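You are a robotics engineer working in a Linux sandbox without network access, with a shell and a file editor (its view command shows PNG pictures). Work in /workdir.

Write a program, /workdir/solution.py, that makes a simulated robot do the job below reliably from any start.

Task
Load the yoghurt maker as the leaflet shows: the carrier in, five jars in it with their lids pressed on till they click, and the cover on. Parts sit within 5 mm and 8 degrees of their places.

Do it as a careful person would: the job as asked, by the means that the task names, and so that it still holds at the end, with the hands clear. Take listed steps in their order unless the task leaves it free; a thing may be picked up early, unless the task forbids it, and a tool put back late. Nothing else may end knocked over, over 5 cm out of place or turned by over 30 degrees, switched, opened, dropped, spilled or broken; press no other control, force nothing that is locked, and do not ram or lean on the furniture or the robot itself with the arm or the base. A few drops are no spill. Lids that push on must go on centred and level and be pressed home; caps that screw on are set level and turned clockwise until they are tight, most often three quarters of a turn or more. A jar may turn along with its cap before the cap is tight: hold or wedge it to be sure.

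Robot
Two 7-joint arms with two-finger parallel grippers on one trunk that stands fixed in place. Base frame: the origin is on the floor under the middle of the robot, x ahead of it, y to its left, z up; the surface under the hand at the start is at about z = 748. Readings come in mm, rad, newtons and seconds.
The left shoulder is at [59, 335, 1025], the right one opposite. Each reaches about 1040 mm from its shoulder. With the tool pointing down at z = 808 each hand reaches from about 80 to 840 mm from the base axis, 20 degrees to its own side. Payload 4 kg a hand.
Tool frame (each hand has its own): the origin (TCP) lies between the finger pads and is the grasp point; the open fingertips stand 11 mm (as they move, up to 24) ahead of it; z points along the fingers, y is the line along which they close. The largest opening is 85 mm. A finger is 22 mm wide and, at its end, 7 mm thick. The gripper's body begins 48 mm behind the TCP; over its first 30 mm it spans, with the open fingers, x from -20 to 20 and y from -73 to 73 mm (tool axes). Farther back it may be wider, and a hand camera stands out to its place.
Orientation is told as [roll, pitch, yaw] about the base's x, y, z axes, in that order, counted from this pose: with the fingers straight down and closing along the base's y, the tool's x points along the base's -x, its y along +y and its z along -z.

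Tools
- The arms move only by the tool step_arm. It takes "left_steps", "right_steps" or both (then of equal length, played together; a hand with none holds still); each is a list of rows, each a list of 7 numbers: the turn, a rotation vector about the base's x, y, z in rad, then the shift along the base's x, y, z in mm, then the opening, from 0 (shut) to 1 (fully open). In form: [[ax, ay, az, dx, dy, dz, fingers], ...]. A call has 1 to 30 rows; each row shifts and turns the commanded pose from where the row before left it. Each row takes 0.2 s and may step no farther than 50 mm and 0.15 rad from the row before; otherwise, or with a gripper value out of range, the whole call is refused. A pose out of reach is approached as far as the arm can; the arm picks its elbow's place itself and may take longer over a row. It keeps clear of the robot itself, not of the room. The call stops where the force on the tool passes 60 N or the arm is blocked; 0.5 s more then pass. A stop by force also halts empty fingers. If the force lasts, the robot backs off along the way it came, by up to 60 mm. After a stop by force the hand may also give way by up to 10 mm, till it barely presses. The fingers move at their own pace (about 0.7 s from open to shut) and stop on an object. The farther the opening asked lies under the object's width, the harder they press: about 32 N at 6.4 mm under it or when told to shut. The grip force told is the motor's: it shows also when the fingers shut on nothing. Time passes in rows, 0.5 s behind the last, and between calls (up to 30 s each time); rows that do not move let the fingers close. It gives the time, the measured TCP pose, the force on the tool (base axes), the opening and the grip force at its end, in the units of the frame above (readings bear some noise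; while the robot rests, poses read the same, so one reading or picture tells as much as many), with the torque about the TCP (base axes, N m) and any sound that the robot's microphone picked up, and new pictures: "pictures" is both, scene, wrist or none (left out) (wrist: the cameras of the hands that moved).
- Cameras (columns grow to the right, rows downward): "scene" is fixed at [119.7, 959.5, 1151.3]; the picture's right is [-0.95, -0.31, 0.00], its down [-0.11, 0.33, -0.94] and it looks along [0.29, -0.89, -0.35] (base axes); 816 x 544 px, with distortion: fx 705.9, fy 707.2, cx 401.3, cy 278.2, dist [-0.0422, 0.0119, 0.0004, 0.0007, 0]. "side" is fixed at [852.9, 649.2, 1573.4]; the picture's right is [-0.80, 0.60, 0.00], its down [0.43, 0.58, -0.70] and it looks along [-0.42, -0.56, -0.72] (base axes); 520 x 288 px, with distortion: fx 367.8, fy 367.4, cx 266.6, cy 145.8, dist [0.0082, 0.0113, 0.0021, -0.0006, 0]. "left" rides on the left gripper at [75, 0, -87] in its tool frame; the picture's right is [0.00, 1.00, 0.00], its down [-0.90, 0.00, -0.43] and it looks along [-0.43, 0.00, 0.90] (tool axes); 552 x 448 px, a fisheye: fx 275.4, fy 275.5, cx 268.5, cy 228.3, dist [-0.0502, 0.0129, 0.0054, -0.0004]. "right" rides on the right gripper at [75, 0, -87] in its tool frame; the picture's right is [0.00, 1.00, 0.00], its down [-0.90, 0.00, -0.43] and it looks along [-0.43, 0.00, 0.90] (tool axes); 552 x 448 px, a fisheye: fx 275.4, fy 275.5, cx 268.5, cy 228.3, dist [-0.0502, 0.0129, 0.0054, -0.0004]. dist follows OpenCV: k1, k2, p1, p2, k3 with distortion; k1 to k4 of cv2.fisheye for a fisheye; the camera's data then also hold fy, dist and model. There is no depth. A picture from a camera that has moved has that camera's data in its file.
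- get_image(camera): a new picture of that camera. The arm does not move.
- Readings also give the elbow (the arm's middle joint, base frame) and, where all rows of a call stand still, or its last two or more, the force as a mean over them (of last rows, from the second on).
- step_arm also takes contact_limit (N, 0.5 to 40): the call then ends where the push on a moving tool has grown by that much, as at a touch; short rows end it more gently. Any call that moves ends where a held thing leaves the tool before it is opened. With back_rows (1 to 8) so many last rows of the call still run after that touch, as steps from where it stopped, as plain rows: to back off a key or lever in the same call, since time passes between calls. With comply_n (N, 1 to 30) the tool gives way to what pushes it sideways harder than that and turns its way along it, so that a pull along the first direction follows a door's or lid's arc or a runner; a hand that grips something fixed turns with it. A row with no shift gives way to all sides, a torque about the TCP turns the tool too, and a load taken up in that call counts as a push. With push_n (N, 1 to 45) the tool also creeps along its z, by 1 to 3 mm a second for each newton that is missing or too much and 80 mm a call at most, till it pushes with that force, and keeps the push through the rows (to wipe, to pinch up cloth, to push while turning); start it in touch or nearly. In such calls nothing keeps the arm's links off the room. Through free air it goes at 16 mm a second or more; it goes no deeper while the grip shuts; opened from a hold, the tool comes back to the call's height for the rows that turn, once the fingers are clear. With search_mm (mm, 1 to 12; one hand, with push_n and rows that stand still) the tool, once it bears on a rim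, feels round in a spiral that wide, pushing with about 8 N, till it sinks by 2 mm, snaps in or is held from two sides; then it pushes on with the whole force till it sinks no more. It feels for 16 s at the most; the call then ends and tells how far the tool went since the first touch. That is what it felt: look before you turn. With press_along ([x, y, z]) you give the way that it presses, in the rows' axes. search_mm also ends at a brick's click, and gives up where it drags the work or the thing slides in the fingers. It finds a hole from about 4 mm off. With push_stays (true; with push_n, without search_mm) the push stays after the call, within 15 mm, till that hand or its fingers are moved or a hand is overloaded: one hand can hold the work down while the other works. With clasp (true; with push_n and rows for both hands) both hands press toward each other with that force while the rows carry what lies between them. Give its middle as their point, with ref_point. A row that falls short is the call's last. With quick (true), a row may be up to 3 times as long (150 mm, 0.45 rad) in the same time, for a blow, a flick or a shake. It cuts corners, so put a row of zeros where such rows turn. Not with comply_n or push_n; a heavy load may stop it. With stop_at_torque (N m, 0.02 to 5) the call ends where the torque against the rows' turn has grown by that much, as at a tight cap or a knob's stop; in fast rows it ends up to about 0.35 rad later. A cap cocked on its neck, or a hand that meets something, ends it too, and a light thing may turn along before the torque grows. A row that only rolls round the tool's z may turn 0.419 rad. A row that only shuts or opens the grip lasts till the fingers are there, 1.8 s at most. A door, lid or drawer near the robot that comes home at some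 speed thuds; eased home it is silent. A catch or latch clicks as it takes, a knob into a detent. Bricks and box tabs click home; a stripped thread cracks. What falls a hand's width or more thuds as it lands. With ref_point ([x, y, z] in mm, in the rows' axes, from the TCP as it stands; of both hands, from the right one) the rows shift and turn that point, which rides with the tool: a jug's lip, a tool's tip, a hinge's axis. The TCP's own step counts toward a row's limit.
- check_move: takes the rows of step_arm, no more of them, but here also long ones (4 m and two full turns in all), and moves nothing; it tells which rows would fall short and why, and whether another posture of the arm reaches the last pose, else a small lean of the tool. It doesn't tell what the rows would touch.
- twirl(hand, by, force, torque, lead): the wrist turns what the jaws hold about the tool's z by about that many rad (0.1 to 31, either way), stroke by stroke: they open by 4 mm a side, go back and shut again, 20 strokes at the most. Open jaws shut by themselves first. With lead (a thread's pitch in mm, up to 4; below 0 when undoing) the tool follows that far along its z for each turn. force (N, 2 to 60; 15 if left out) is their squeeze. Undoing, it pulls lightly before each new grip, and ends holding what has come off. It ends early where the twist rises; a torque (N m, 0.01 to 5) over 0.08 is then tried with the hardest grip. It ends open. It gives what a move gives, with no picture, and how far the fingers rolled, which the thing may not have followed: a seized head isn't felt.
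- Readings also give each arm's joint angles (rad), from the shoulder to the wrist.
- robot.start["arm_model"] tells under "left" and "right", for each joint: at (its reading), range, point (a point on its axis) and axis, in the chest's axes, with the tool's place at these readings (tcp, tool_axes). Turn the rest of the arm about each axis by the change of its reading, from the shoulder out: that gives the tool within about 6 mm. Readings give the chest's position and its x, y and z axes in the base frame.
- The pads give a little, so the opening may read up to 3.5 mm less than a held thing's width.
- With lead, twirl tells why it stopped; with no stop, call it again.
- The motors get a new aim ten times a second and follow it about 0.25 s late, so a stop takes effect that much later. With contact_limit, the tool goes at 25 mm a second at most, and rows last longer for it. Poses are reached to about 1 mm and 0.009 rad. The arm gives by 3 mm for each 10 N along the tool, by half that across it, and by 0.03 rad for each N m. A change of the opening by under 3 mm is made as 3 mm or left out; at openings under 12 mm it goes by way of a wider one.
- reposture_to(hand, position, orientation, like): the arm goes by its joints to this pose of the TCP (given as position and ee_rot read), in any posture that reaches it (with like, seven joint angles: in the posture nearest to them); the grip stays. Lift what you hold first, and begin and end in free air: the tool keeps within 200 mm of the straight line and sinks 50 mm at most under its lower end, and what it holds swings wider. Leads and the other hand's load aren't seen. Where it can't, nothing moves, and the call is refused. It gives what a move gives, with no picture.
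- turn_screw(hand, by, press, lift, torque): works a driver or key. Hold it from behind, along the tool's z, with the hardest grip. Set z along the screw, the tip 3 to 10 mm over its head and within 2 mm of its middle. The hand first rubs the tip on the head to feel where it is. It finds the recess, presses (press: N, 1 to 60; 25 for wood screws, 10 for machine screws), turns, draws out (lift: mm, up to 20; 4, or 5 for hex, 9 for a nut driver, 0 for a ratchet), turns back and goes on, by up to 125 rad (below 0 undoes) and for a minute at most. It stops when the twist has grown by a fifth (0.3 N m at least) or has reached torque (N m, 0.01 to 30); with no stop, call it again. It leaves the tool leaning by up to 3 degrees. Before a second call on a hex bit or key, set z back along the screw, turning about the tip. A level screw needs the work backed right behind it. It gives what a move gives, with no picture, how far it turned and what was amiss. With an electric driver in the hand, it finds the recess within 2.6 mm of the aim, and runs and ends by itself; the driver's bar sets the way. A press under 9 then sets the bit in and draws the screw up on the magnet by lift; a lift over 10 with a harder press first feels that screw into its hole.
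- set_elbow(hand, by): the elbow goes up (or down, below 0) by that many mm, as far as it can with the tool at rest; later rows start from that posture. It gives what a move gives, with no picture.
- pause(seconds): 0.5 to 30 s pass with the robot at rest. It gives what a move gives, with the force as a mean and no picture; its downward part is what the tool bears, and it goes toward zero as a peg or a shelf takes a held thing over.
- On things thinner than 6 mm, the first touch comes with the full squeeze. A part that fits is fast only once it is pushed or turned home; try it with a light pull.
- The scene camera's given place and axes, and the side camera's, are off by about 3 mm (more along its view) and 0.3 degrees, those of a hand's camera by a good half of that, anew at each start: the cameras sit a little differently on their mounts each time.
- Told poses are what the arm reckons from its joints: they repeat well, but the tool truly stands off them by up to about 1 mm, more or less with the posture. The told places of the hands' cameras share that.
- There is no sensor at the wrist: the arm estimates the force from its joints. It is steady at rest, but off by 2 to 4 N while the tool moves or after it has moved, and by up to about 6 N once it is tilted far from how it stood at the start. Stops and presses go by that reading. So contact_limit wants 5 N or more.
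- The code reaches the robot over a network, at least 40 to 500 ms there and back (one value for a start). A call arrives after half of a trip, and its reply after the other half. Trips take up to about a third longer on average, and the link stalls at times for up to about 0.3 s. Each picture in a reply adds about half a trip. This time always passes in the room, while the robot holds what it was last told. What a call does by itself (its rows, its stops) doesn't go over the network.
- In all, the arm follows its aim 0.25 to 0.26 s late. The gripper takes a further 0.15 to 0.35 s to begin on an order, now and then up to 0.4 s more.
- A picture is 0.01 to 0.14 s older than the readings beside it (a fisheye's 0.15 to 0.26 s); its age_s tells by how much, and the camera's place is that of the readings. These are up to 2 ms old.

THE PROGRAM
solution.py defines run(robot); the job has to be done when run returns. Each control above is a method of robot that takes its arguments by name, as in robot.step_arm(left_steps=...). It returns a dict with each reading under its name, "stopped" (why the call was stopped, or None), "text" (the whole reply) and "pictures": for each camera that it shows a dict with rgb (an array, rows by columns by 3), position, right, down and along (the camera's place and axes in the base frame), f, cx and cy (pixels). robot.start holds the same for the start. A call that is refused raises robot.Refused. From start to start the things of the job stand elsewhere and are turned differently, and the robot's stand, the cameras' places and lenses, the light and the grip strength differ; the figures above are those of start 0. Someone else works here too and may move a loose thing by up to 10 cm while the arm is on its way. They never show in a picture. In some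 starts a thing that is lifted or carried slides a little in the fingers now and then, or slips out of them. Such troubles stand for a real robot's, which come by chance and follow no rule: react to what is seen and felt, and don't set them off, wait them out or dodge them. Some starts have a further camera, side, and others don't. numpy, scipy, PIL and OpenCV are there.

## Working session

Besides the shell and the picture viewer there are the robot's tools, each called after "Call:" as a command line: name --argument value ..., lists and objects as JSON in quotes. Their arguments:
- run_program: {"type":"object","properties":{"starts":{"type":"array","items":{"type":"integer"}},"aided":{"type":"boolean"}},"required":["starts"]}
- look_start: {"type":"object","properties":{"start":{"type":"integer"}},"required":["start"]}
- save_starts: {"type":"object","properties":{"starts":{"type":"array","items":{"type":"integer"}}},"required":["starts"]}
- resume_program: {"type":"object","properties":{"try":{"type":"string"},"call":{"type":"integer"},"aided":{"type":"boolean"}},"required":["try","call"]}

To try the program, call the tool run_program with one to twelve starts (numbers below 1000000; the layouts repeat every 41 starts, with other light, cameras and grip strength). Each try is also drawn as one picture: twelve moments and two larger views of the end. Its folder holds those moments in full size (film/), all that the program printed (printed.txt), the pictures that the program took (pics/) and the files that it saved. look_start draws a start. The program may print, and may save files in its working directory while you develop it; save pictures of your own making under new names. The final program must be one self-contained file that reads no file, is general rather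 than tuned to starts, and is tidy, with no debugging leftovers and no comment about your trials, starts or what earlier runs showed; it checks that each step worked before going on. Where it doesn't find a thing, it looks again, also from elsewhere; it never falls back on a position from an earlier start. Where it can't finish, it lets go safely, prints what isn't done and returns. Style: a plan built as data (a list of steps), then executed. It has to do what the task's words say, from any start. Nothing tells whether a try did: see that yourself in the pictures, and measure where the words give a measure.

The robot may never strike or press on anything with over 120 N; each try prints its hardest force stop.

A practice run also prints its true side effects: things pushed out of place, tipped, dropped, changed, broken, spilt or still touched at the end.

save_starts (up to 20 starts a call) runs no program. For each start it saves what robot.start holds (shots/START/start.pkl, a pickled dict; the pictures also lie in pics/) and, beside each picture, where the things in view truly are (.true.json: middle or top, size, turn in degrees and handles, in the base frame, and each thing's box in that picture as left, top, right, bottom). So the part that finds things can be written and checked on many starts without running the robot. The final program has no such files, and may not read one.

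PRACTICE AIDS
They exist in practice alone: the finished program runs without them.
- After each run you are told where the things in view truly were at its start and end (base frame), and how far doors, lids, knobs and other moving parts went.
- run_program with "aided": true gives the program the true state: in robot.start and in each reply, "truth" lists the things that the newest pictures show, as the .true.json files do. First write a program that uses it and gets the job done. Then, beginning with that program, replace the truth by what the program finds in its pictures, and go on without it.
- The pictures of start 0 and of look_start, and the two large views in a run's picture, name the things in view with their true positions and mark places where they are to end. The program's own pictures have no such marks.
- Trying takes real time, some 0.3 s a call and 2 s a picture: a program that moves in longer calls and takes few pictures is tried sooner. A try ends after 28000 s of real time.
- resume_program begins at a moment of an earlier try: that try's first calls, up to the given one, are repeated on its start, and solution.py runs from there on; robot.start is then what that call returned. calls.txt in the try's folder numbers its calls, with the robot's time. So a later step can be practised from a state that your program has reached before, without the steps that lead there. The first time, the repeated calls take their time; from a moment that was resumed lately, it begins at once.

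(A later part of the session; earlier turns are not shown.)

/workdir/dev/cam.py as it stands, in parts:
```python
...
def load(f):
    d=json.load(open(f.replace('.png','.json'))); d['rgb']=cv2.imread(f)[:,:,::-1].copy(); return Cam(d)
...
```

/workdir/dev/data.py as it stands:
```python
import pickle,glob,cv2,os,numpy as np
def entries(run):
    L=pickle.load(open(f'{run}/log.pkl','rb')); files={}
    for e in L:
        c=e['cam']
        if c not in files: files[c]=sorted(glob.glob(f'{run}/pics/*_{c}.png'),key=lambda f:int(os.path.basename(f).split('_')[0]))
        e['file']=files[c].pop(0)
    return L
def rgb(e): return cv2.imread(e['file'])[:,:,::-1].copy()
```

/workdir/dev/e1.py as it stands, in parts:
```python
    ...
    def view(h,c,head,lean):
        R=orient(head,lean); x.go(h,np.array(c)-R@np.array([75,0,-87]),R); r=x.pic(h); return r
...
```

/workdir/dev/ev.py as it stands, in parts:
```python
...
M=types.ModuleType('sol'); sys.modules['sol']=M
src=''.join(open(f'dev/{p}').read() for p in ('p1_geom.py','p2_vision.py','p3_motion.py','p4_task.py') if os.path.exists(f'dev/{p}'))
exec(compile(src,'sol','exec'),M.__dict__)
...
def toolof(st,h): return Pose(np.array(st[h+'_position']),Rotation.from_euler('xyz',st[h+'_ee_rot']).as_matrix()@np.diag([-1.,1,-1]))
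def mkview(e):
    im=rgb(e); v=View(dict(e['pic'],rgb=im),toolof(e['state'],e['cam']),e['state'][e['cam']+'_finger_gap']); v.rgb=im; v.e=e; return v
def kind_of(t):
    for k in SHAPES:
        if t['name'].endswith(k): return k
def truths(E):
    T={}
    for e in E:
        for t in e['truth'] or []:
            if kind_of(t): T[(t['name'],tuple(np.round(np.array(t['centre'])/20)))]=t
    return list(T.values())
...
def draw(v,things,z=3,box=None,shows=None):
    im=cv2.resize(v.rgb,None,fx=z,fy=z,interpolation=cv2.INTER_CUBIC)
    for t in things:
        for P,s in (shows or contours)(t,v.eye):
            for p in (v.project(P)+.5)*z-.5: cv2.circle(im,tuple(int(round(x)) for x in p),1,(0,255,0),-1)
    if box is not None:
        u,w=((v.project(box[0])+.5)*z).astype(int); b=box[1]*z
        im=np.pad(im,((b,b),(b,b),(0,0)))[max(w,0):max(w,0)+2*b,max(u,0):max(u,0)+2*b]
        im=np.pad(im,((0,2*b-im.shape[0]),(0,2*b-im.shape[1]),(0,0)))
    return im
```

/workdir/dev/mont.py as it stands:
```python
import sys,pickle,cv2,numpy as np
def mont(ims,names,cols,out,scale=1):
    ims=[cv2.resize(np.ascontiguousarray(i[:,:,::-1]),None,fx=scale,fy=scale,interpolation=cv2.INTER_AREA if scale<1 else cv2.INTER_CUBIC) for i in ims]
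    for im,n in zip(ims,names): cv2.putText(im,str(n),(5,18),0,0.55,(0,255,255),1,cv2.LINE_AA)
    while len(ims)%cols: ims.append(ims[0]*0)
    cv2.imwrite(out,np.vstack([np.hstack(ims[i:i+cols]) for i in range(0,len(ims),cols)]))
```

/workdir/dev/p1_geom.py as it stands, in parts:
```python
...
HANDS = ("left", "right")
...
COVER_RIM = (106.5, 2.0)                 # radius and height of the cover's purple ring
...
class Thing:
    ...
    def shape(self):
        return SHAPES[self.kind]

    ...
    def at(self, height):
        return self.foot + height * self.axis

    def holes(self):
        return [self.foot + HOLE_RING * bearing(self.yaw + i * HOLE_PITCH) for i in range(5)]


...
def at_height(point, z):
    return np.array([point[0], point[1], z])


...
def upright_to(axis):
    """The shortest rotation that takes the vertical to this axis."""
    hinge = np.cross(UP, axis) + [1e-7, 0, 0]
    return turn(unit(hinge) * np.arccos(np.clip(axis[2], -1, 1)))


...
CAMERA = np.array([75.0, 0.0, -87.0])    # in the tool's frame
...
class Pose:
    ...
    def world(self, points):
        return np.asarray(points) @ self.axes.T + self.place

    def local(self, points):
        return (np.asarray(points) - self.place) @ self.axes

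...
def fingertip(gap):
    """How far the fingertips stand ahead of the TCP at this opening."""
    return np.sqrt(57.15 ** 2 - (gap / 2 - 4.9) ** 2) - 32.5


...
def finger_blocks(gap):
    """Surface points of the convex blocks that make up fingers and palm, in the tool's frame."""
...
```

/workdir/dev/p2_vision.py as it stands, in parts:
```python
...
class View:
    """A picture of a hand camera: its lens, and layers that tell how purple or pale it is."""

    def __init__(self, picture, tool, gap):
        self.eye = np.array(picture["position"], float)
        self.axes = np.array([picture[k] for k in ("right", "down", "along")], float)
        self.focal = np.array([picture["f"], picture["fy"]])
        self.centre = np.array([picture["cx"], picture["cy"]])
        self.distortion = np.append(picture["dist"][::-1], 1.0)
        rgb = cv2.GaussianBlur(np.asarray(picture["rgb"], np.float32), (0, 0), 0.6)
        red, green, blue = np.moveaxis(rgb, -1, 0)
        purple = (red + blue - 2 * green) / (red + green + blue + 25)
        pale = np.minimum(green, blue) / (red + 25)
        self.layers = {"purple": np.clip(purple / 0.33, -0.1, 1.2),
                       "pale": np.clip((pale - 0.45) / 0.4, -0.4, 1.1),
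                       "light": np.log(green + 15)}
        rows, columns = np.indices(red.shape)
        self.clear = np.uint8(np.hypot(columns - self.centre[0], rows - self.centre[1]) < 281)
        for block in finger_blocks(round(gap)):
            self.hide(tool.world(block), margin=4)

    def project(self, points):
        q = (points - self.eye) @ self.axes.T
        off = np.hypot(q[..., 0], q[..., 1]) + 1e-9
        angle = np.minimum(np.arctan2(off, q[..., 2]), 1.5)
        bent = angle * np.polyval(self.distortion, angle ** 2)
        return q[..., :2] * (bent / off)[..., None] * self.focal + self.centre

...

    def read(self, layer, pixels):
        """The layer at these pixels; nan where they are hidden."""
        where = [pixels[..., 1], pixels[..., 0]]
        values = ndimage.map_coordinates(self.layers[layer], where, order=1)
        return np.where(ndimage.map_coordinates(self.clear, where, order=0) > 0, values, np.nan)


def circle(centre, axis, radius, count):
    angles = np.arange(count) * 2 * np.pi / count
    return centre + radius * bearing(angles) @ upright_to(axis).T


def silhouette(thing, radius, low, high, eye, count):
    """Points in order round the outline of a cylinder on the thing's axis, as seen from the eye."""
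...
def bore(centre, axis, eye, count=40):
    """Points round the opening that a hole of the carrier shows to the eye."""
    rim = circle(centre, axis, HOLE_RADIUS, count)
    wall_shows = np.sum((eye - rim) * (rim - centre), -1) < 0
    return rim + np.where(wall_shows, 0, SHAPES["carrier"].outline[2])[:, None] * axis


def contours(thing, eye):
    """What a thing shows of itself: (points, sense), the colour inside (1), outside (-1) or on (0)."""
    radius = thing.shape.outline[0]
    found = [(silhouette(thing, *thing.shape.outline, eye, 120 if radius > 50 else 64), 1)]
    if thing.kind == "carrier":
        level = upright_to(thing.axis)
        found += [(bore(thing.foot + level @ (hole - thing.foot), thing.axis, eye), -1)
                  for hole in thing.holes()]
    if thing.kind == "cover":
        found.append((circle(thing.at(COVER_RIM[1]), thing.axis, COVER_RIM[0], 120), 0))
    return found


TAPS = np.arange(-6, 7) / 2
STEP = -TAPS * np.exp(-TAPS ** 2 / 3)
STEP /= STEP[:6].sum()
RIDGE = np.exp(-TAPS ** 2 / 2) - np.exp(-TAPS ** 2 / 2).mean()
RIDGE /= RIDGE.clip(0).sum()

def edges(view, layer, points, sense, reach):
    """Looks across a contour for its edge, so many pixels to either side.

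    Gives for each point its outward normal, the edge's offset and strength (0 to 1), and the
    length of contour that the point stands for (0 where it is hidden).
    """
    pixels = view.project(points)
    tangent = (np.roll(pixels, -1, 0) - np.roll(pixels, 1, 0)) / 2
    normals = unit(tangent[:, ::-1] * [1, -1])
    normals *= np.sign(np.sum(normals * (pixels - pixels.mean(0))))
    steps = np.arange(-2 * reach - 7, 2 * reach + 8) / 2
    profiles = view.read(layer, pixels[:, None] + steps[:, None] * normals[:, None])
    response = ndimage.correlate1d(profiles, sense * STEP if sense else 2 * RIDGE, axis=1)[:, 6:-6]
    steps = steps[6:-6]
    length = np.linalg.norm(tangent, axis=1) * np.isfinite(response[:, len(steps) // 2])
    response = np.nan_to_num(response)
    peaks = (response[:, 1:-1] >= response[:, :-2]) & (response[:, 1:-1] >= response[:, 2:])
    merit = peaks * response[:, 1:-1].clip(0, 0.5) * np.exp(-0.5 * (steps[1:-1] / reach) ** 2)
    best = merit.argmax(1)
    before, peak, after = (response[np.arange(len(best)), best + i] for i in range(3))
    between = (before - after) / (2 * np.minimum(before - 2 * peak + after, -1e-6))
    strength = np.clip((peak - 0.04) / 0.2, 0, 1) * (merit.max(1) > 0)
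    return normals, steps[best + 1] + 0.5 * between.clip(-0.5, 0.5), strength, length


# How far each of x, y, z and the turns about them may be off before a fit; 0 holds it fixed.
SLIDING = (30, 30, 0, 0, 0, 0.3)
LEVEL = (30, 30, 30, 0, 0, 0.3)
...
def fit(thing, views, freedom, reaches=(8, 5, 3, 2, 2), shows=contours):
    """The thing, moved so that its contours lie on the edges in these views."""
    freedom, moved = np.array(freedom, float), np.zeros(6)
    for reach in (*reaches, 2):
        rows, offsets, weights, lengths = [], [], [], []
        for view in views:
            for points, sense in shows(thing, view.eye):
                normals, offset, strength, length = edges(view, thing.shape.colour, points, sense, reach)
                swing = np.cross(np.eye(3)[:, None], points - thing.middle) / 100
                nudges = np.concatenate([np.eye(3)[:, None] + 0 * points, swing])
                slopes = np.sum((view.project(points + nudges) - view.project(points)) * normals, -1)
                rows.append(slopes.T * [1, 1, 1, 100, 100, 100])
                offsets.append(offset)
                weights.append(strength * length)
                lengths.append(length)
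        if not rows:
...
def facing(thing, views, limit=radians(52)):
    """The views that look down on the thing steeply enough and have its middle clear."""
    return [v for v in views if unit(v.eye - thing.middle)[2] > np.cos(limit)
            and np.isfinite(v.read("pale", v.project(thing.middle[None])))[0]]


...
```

View /workdir/v/a.png

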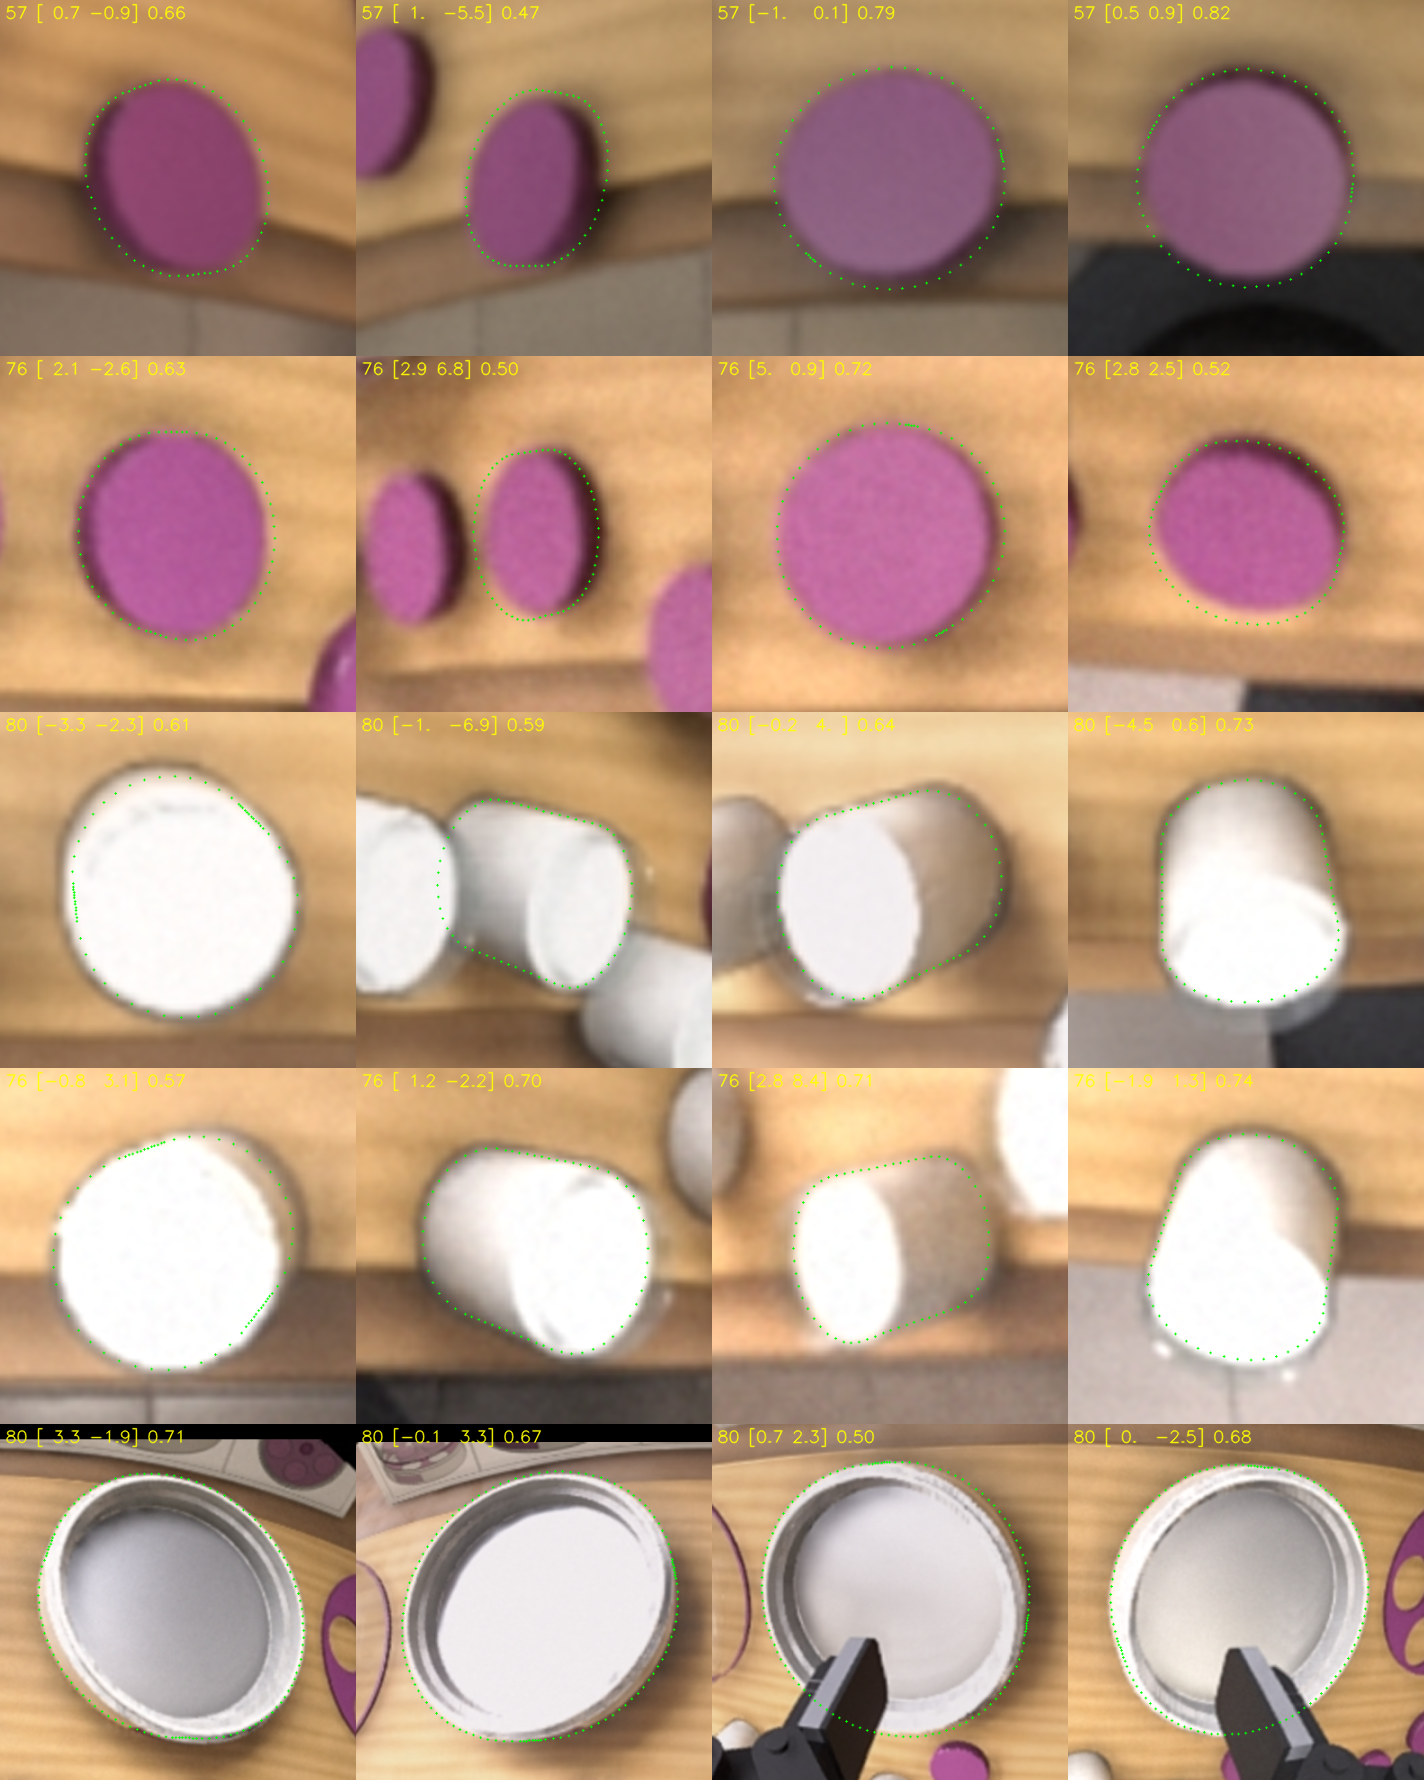

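```bash
cd /workdir/dev && cat > t3.py <<'E'
from ev import *
ims=[];names=[]
for s in (44,76):
    E=[e for e in entries(f'runs/008_start{s}') if 'close' in e['note'] or e['note']=='survey']
    for e in E:
        t=toolof(e['state'],e['cam']); print(s,e['cam'],np.round(t.local(e['pic']['position']),1),np.round(np.array(e['pic']['along'])@t.axes,3),np.round(np.array(e['pic']['right'])@t.axes,3),e['state'][e['cam']+'_finger_gap']) if s==44 else 0
L=pickle.load(open('runs/006_start26/log.pkl','rb'))
for i in (82,66):
    l=L[i]; v=View(l[2],toolof(l[4],l[1]),l[4][l[1]+'_finger_gap']); v.rgb=l[2]['rgb']; t=toolof(l[4],l[1]); g=l[4][l[1]+'_finger_gap']
    im=cv2.resize(np.uint8(255*(v.rgb/255.)**0.6),None,fx=6,fy=6,interpolation=cv2.INTER_CUBIC)
    for b in finger_blocks(round(g))[:2]:
        for p in (v.project(t.world(b))+.5)*6-.5: cv2.circle(im,tuple(int(round(x)) for x in p),2,(0,255,0),-1)
    ims.append(im[250*6:360*6,120*6:420*6]); names.append(g)
mont(ims,names,1,'v/a.png',1)
E
python3 -W ignore t3.py
```

```text
44 left [ 74.9  -0.9 -88.3] [-0.428  0.001  0.904] [-0.001  1.    -0.001] 85.0
44 right [ 74.9  -0.3 -86.8] [-0.428  0.001  0.904] [ 0.     1.    -0.001] 85.0
44 left [ 75.   -0.5 -87.9] [-0.429 -0.002  0.903] [-0.002  1.     0.001] 85.0
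44 right [ 75.2   0.6 -87.1] [-0.429 -0.002  0.903] [-0.002  1.     0.001] 85.0
44 left [ 75.   -1.1 -87.6] [-0.43  -0.001  0.903] [-0.001  1.     0.   ] 85.0
44 right [ 75.4   0.3 -87. ] [-0.43  -0.001  0.903] [-0.001  1.     0.   ] 85.0
44 left [ 75.1  -1.  -87.7] [-0.429  0.001  0.903] [-0.     1.    -0.001] 85.0
44 right [ 75.3   0.  -86.9] [-0.43   0.     0.903] [-0.002  1.    -0.001] 85.0
44 left [ 74.7  -1.  -87.9] [-0.429 -0.001  0.903] [-0.     1.     0.001] 85.0
44 left [ 75.2  -0.9 -88.1] [-0.429  0.     0.903] [-0.001  1.    -0.   ] 85.0
44 left [ 74.9  -1.  -87.9] [-0.429 -0.001  0.903] [-0.001  1.     0.   ] 85.0
44 right [ 75.4   0.1 -87.2] [-0.429 -0.     0.903] [-0.002  1.    -0.   ] 85.0
44 right [ 75.3   0.2 -87.1] [-0.429 -0.001  0.903] [-0.001  1.     0.001] 85.0
44 right [ 75.3  -0.  -87.2] [-0.429 -0.001  0.903] [-0.001  1.     0.   ] 85.0
44 right [ 75.3  -0.  -86.6] [-0.429  0.001  0.903] [-0.001  1.    -0.001] 85.0
44 right [ 75.2   0.3 -87.2] [-0.429 -0.001  0.903] [-0.002  1.     0.   ] 85.0
44 right [ 75.4   0.1 -86.8] [-0.429 -0.001  0.903] [-0.002  1.     0.   ] 85.0
```

View /workdir/v/a.png

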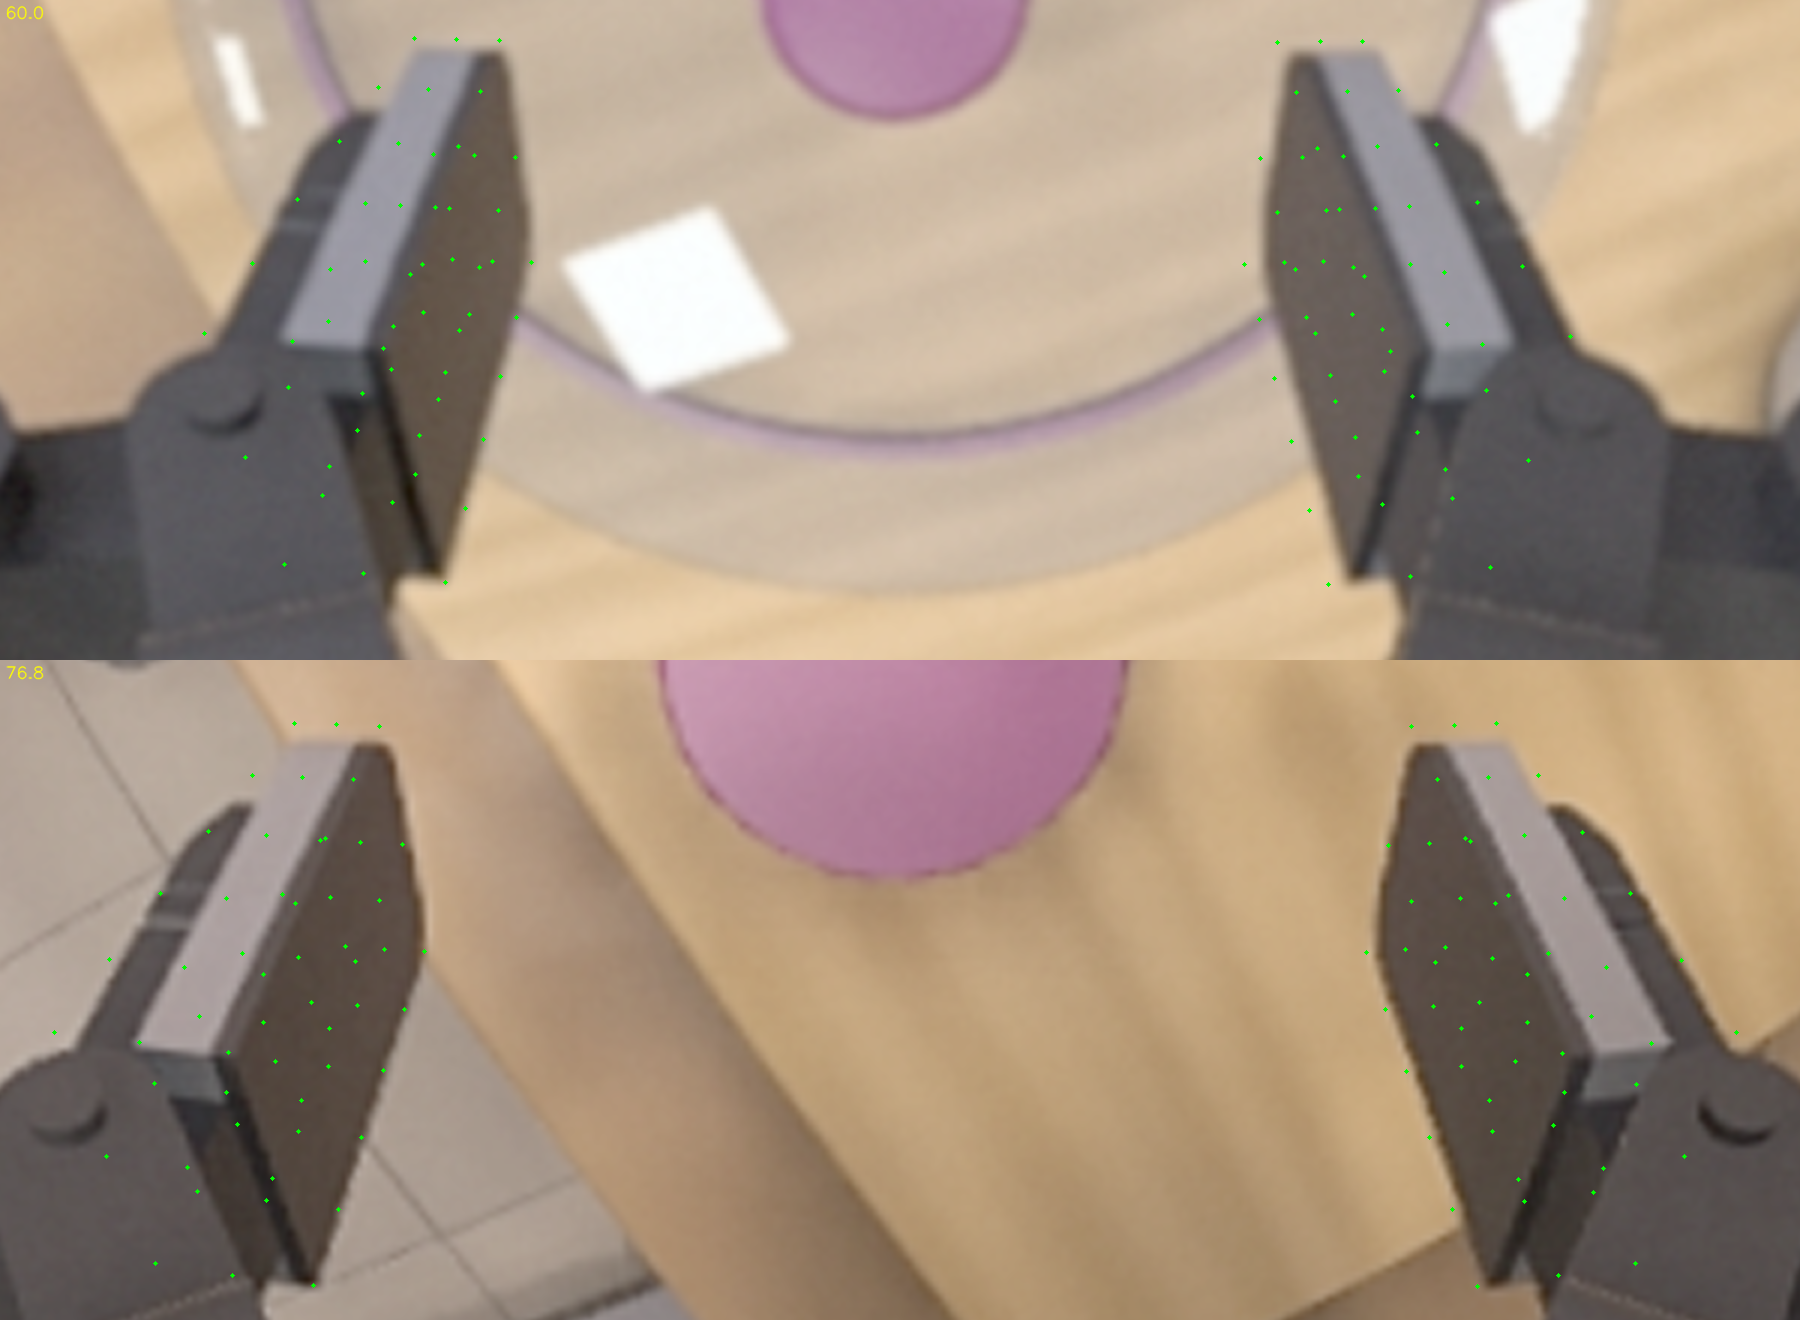

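```bash
cd /workdir/dev && python3 - <<'E'
s=open('p2_vision.py').read()
a=s.index('def contours('); b=s.index('TAPS =')
s=s[:a]+'''def contours(thing, eye):
    """What a thing shows of itself, as (points, layer, sense).

    The sense is 1 where the layer is high inside the contour, -1 outside it and 0 on it.
    """
    radius = thing.shape.outline[0]
    outline = silhouette(thing, *thing.shape.outline, eye, 120 if radius > 50 else 64)
    found = [(outline, thing.shape.colour, 1)]
    if thing.kind == "carrier":
        level = upright_to(thing.axis)
        found += [(bore(thing.foot + level @ (hole - thing.foot), thing.axis, eye), "purple", -1)
                  for hole in thing.holes()]
    if thing.kind == "cover":
        found.append((circle(thing.at(COVER_RIM[1]), thing.axis, COVER_RIM[0], 120), "purple", 0))
    return found


'''+s[b:]
s=s.replace('''            for points, sense in shows(thing, view.eye):
                normals, offset, strength, length = edges(view, thing.shape.colour, points, sense, reach)''','''            for points, layer, sense in shows(thing, view.eye):
                normals, offset, strength, length = edges(view, layer, points, sense, reach)''')
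open('p2_vision.py','w').write(s)
s=open('ev.py').read().replace('for P,s in','for P,_,s in'); open('ev.py','w').write(s)
E
cat > t4.py <<'E'
from ev import *
def pad_offset(v,tool,gap,dg=0.0):
    tip=fingertip(gap); c=np.array([[11,0,tip],[-11,0,tip],[-11,0,tip-37.5],[11,0,tip-37.5],[11,0,tip]])
    t=np.arange(0.5,64)/16; rim=np.stack([np.interp(t,range(5),c[:,i]) for i in range(3)],-1)
    def shows(th,eye): return [(th.foot+(rim+[0,s*(gap/2+dg),0])@tool.axes.T,'light',-1) for s in (1,-1)]
    keep=v.clear; v.clear=np.ones_like(keep)
    f=fit(Thing('lid',tool.place),[v],(5,5,5,0,0,0),(6,4,2,2),shows); v.clear=keep
    return tool.local(f.foot),f.support
if __name__=='__main__':
  A=[]
  for s in (44,50,57,58,60,70,76,77,78,80,81):
    E=[e for e in entries(f'runs/008_start{s}') if e['note']!='start']; T=truths(E)
    for h in HANDS:
        O=[];Mt=[];err=[]
        for e in E:
            if e['cam']!=h: continue
            v=mkview(e); tool=toolof(e['state'],h); o,sp=pad_offset(v,tool,85); m=tool.local(v.eye); O.append(list(o-m)+[sp]); Mt.append(m)
            if e['note']=='survey':
                t=[t for t in T if kind_of(t)=='carrier'][0]; th=Thing('carrier',at_height(t['centre'],760),yaw=radians(t['yaw']-90))
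                if facing(th,[v],radians(35)):
                    f=fit(th,[v],LEVEL); err.append((f.foot-th.foot)@tool.axes)
        O=np.array(O); A.append(np.r_[np.median(O[:,:3],0),np.mean(Mt,0)])
        print(s,h,'mount',np.round(np.mean(Mt,0)-CAMERA,1),'pad-cam',np.round(np.median(O[:,:3],0)+CAMERA,1),'sd',np.round(O[:,:3].std(0),2),'sup',O[:,3].mean().round(2),'carrier err',np.round(np.mean(err,0),1) if err else '')
  print(np.mean(A,0),np.std(A,0))
E
python3 -W ignore t4.py
```

```text
44 left mount [-0.  -0.9 -0.9] pad-cam [ 3.6 -0.3 -1.6] sd [0.27 0.17 0.17] sup 0.57 carrier err 
44 right mount [0.3 0.1 0. ] pad-cam [ 0.2 -1.7  2.3] sd [0.07 0.09 0.1 ] sup 0.59 carrier err [ 0.2 -1.7  3.2]
50 left mount [ 1.  -0.7 -1. ] pad-cam [ 1.1  0.6 -2.3] sd [0.53 0.21 0.19] sup 0.55 carrier err 
50 right mount [0.1 0.2 0.1] pad-cam [ 1.5  0.6 -2.5] sd [0.04 0.07 0.08] sup 0.59 carrier err [ 0.5 -0.7 -1.6]
57 left mount [-0.7  0.1 -1.2] pad-cam [ 1.6 -0.9 -1.2] sd [0.07 0.06 0.07] sup 0.63 carrier err 
57 right mount [ 0.1 -0.2 -0. ] pad-cam [ 1.3 -0.9  2. ] sd [0.06 0.07 0.16] sup 0.61 carrier err [-0.3 -0.9  2.8]
58 left mount [ 0.7 -0.7 -0.9] pad-cam [ 3.6  0.4 -2.7] sd [0.8  0.37 0.3 ] sup 0.55 carrier err 
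58 right mount [ 0.2  0.2 -0.1] pad-cam [ 2.   0.4 -1. ] sd [0.12 0.09 0.06] sup 0.59 carrier err [ 1.   1.  -0.6]
60 left mount [ 1.  -0.7 -1. ] pad-cam [ 1.7 -0.   1.3] sd [0.27 0.16 0.22] sup 0.56 carrier err 
60 right mount [0.2 0.4 0.1] pad-cam [ 3.9 -0.7 -3.9] sd [1.28 0.4  0.51] sup 0.55 carrier err [ 3.8 -0.7 -4.2]
70 left mount [-1.  -0.1 -1.3] pad-cam [ 2.6 -0.  -2.6] sd [0.22 0.15 0.16] sup 0.61 carrier err 
70 right mount [ 0.1 -0.3  0.1] pad-cam [ 2.5  0.4 -4.5] sd [0.11 0.07 0.06] sup 0.58 carrier err [ 0.6 -0.1 -3.3]
76 left mount [-0.3 -1.  -1.3] pad-cam [ 3.6  1.3 -1.8] sd [0.21 0.15 0.13] sup 0.61 carrier err 
76 right mount [0.3 0.1 0.1] pad-cam [ 3.8  0.1 -2.1] sd [0.11 0.05 0.14] sup 0.64 carrier err [ 5.4 -2.1 -1. ]
77 left mount [-0.8  0.4 -1.2] pad-cam [ 0.6 -0.9  1.4] sd [0.18 0.18 0.51] sup 0.59 carrier err 
77 right mount [ 0.1 -0.3  0. ] pad-cam [ 4.   0.8 -1.5] sd [0.04 0.06 0.09] sup 0.61 carrier err [ 3.   0.7 -1.8]
78 left mount [ 0.5  1.  -1. ] pad-cam [ 3.6 -0.7 -2.6] sd [0.62 0.24 0.07] sup 0.56 carrier err 
78 right mount [-0.3 -0.1  0. ] pad-cam [ 2.9  1.3 -3.3] sd [0.08 0.05 0.1 ] sup 0.61 carrier err [-0.   0.4 -2.1]
80 left mount [ 0.1  0.9 -0.9] pad-cam [ 2.7  0.8 -4.4] sd [0.73 0.45 1.3 ] sup 0.55 carrier err 
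80 right mount [-0.3 -0.2 -0.1] pad-cam [ 1.1 -2.1  2.2] sd [0.21 0.13 0.25] sup 0.61 carrier err [-0.7 -3.8  2.9]
81 left mount [-0.1 -0.9 -0.9] pad-cam [ 2.  -0.   1.5] sd [0.21 0.14 0.27] sup 0.61 carrier err 
81 right mount [ 0.1  0.  -0. ] pad-cam [ 1.6 -1.1 -3.9] sd [0.29 0.19 0.22] sup 0.54 carrier err [ 1.2 -2.  -3.4]
[-72.65694999  -0.12334648  85.57606059  75.06409608  -0.12502583
 -87.51620929] [1.1425069  0.89418308 2.17161367 0.49302023 0.53726073 0.55493571]
```

```bash
cd /workdir/dev && python3 - <<'E'
s=open('p2_vision.py').read()
old=s[s.index('    steps = np.arange(-2 * reach - 7'):s.index('# How far each')]
new='''    steps = np.arange(-2 * reach - 9, 2 * reach + 10) / 2
    probes = pixels[:, None] + steps[:, None] * normals[:, None]
    response = ndimage.correlate1d(view.read(layer, probes), sense * STEP if sense else 2 * RIDGE, axis=1)
    length = np.linalg.norm(tangent, axis=1) * np.isfinite(response[:, len(steps) // 2])
    response = np.nan_to_num(response).clip(0)
    sharpness = response
    if sense:       # the layer tells which edge is meant, the plain colours where exactly it lies
        response = ndimage.maximum_filter1d(response, 5, axis=1)
        sharpness = np.linalg.norm(ndimage.correlate1d(view.colours(probes), STEP, axis=1), axis=-1)
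    before, here, after = sharpness[:, 7:-9], sharpness[:, 8:-8], sharpness[:, 9:-7]
    response, steps = response[:, 8:-8], steps[8:-8]
    merit = ((here >= before) & (here >= after)) * np.sqrt(here) * response.clip(0, 0.5)
    best = np.arange(len(points)), np.argmax(merit * np.exp(-0.5 * (steps / reach) ** 2), 1)
    between = (before - after)[best] / (2 * np.minimum((before - 2 * here + after)[best], -1e-6))
    strength = np.clip((response[best] - 0.04) / 0.2, 0, 1) * (merit[best] > 0)
    return normals, steps[best[1]] + 0.5 * between.clip(-0.5, 0.5), strength, length


'''
s=s.replace(old,new)
s=s.replace('''    def __init__(self, picture, tool, gap):
        self.eye = np.array(picture["position"], float)
''','''    def __init__(self, picture, tool, gap, mount):
        self.tool, self.gap, self.eye = tool, gap, tool.world(mount)
''')
s=s.replace('''        rgb = cv2.GaussianBlur(np.asarray(picture["rgb"], np.float32), (0, 0), 0.6)
        red, green, blue = np.moveaxis(rgb, -1, 0)
''','''        self.rgb = cv2.GaussianBlur(np.asarray(picture["rgb"], np.float32), (0, 0), 0.6)
        red, green, blue = np.moveaxis(self.rgb, -1, 0)
''')
s=s.replace('''    def read(self, layer''','''    def colours(self, pixels):
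        return cv2.remap(self.rgb, np.float32(pixels), None, cv2.INTER_LINEAR)

    def read(self, layer''')
open('p2_vision.py','w').write(s)
s=open('ev.py').read()
s=s.replace('def mkview(e):','def mkview(e,mount=CAMERA):').replace("_finger_gap']); v.rgb=im;","_finger_gap'],mount); v.im=im;").replace('cv2.resize(v.rgb','cv2.resize(v.im')
open('ev.py','w').write(s)
E
cat > t4.py <<'E'
from ev import *
def pad_offset(v,par=(0,0,0,1.3)):
    tool,gap=v.tool,v.gap
    tip=fingertip(gap)+par[0]; hf=gap/2+par[1]; w=11+par[2]
    c=np.array([[w,hf,tip],[-w,hf,tip],[-w,hf,tip-37.5],[w,hf+par[3],tip-37.5],[w,hf+par[3],tip]])
    t=np.arange(0.5,64)/16; rim=np.stack([np.interp(t,range(5),c[:,i]) for i in range(3)],-1)
    def shows(th,eye): return [(th.foot+(rim*[1,s,1])@tool.axes.T,'light',-1) for s in (1,-1)]
    keep=v.clear; v.clear=np.ones_like(keep)
    f=fit(Thing('lid',tool.place),[v],(5,5,5,0,0,0),(6,4,2,2),shows); v.clear=keep
    return tool.local(f.foot),f.support
if __name__=='__main__':
  VV=[]
  for s in (44,50,57,58,60,70,76,77,78,80,81):
    E=[e for e in entries(f'runs/008_start{s}') if e['note']=='survey']
    for h in HANDS: VV.append([mkview(e) for e in E if e['cam']==h])
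  for par in [(0,0,0,1.3),(0,0,0,0.8),(0,0,0,1.8),(0,0,-.5,1.3),(0,0,.5,1.3),(0,0,0,2.3)]:
    A=np.array([[np.r_[pad_offset(v,par)] for v in V] for V in VV])
    m=np.median(A,1); print(par,'mean',m.mean(0).round(2),'between',m.std(0).round(2),'within',A.std(1).mean(0).round(2),A.std(1).max(0).round(2))
E
python3 -W ignore t4.py
```

```text
(0, 0, 0, 1.3) mean [ 0.63 -0.21 -0.79  0.69] between [1.24 0.91 1.65 0.05] within [0.07 0.09 0.73 0.07] [0.25 0.16 2.44 0.13]
(0, 0, 0, 0.8) mean [ 1.26 -0.18 -0.79  0.67] between [1.22 0.9  2.03 0.04] within [0.07 0.07 0.38 0.05] [0.26 0.15 2.38 0.09]
(0, 0, 0, 1.8) mean [-0.02 -0.21 -0.64  0.65] between [1.26 0.92 1.67 0.05] within [0.08 0.1  0.56 0.06] [0.27 0.18 2.09 0.1 ]
(0, 0, -0.5, 1.3) mean [ 1.06 -0.17 -0.82  0.64] between [1.24 0.9  1.7  0.04] within [0.07 0.08 0.57 0.05] [0.25 0.15 2.29 0.11]
(0, 0, 0.5, 1.3) mean [ 0.18 -0.2  -0.62  0.63] between [1.24 0.9  1.68 0.04] within [0.07 0.09 0.74 0.06] [0.27 0.17 2.35 0.1 ]
(0, 0, 0, 2.3) mean [-0.8  -0.2  -0.73  0.56] between [1.27 0.93 1.26 0.05] within [0.07 0.09 0.32 0.04] [0.26 0.17 1.98 0.07]
```

```bash
cd /workdir/dev && cat > t5.py <<'E'
from t4 import *
ims=[];names=[]
for s in (44,50,57,58,60,70,76,77,78,80,81):
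    E=[e for e in entries(f'runs/008_start{s}') if e['note']=='survey']
    for h in HANDS:
        V=[mkview(e) for e in E if e['cam']==h]; A=np.array([np.r_[pad_offset(v)] for v in V])
        if A[:,2].std()>1.5 and len(ims)<4:
            print(s,h,A.round(2))
            for i in (A[:,2].argmin(),A[:,2].argmax()):
                v=V[i]; tip=fingertip(85); hf=42.5;w=11
                c=np.array([[w,hf,tip],[-w,hf,tip],[-w,hf,tip-37.5],[w,hf+1.3,tip-37.5],[w,hf+1.3,tip]]); t=np.arange(0.5,64)/16; rim=np.stack([np.interp(t,range(5),c[:,i]) for i in range(3)],-1)
                im=cv2.resize(np.uint8(255*(v.im/255.)**0.6),None,fx=5,fy=5,interpolation=cv2.INTER_CUBIC)
                for sg in (1,-1):
                    for p in (v.project(v.tool.world(A[i,:3]+rim*[1,sg,1]))+.5)*5-.5: cv2.circle(im,tuple(int(round(x)) for x in p),1,(0,255,0),-1)
                ims.append(np.hstack([im[255*5:365*5,110*5:190*5],im[255*5:365*5,350*5:430*5]])); names.append(f'{s}{h}')
mont(ims,names,2,'v/a.png',1)
E
python3 -W ignore t5.py
```

```text
44 right [[-1.54 -1.61 -0.96  0.58]
 [-1.59 -1.98 -0.91  0.51]
 [-1.67 -1.82 -1.07  0.61]
 [-1.65 -1.76  3.14  0.7 ]]
57 right [[-0.49 -0.89  3.09  0.72]
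 [-0.42 -0.98  3.51  0.7 ]
 [-0.38 -1.04  3.51  0.83]
 [-0.46 -1.05 -0.81  0.48]]
```

View /workdir/v/a.png

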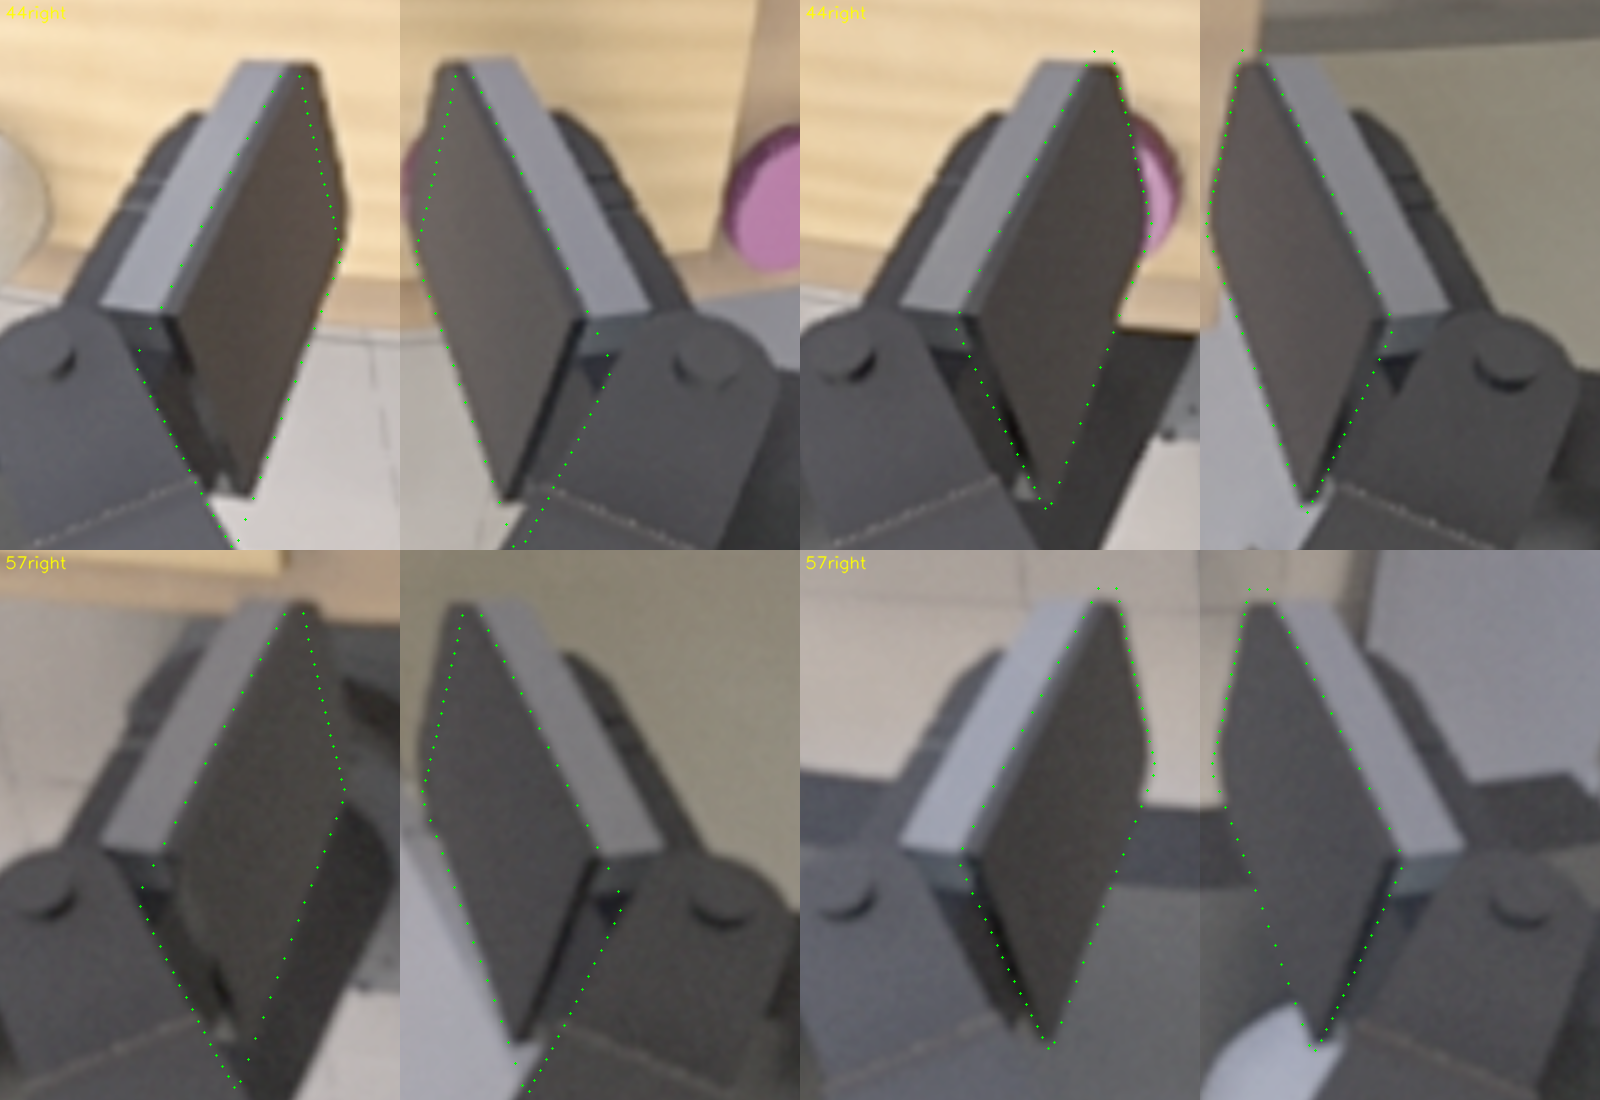

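```bash
cd /workdir/dev && cat > t4.py <<'E'
from ev import *
def pad_offset(v,par):
    tool,gap=v.tool,v.gap
    tip=fingertip(gap)+par[0]; hf=gap/2+par[1]; w=11+par[2]
    c=np.array([[w,hf,tip],[-w,hf,tip],[-w,hf,tip-30],[w,hf+par[3],tip-30],[w,hf+par[3],tip]])
    t=np.arange(0.5,64)/16; rim=np.stack([np.interp(t,range(5),c[:,i]) for i in range(3)],-1)
    def shows(th,eye): return [(th.foot+(rim*[1,s,1])@tool.axes.T,'light',-1) for s in (1,-1)]
    keep=v.clear; v.clear=np.ones_like(keep)
    f=fit(Thing('lid',tool.place),[v],(5,5,5,0,0,0),(6,4,3,2,2),shows); v.clear=keep
    return tool.local(f.foot),f.support
if __name__=='__main__':
  VV=[];R=[]
  for s in (44,50,57,58,60,70,76,77,78,80,81):
    E=[e for e in entries(f'runs/008_start{s}') if e['note']=='survey']; T=truths(E)
    for h in HANDS:
        e=[e for e in E if e['cam']==h]; im=np.mean([rgb(x) for x in e],0); e0=e[0]
        VV.append(View(dict(e0['pic'],rgb=im),toolof(e0['state'],h),85,CAMERA)); R.append((s,h,e,T))
  for par in [(0,0,0,1.3),(-.7,0,0,1.3),(-.7,0,0,1.6),(-.7,0,0,1.0),(-.7,.3,0,1.3),(-1.3,0,0,1.3),(-.7,0,-.4,1.3)]:
    A=np.array([np.r_[pad_offset(v,par)] for v in VV])
    err=[]
    for (s,h,e,T),a in zip(R,A):
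        k='carrier' if h=='right' else 'cover'
        t=[t for t in T if kind_of(t)==k][0]; th=Thing(k,at_height(t['centre'],760),yaw=radians(t['yaw']-90))
        V=facing(th,[mkview(x,CAMERA-a[:3]) for x in e],radians(40))
        if V: f=fit(th,V,LEVEL); err.append(np.r_[(f.foot-th.foot),f.support])
    err=np.array(err)
    print(par,'mean',A.mean(0).round(2),'sd',A.std(0).round(2),'| err',err.mean(0).round(2),err.std(0).round(2))
E
python3 -W ignore t4.py
```

```text
(0, 0, 0, 1.3) mean [ 0.73 -0.17  0.04  0.65] sd [1.25 0.9  2.23 0.04] | err [0.65 0.65 0.21 0.81] [0.87 1.12 1.36 0.04]
(-0.7, 0, 0, 1.3) mean [ 0.73 -0.17  0.36  0.65] sd [1.24 0.89 2.27 0.04] | err [0.58 0.65 0.52 0.81] [0.93 1.12 2.07 0.04]
(-0.7, 0, 0, 1.6) mean [ 0.4  -0.18  0.77  0.64] sd [1.25 0.9  2.23 0.04] | err [0.82 0.64 0.99 0.81] [0.87 1.1  1.37 0.04]
(-0.7, 0, 0, 1.0) mean [ 1.04 -0.16  0.33  0.64] sd [1.24 0.89 2.28 0.04] | err [0.28 0.66 0.43 0.81] [0.92 1.11 2.11 0.04]
(-0.7, 0.3, 0, 1.3) mean [ 0.25 -0.17  1.03  0.65] sd [1.26 0.9  2.3  0.04] | err [0.92 0.66 1.29 0.81] [0.93 1.13 2.11 0.05]
(-1.3, 0, 0, 1.3) mean [ 0.73 -0.17  0.57  0.65] sd [1.25 0.89 2.28 0.04] | err [0.54 0.65 0.73 0.81] [0.91 1.12 2.5  0.04]
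(-0.7, 0, -0.4, 1.3) mean [ 0.97 -0.16  0.34  0.63] sd [1.26 0.89 2.27 0.04] | err [0.35 0.66 0.45 0.81] [0.92 1.1  2.09 0.04]
```

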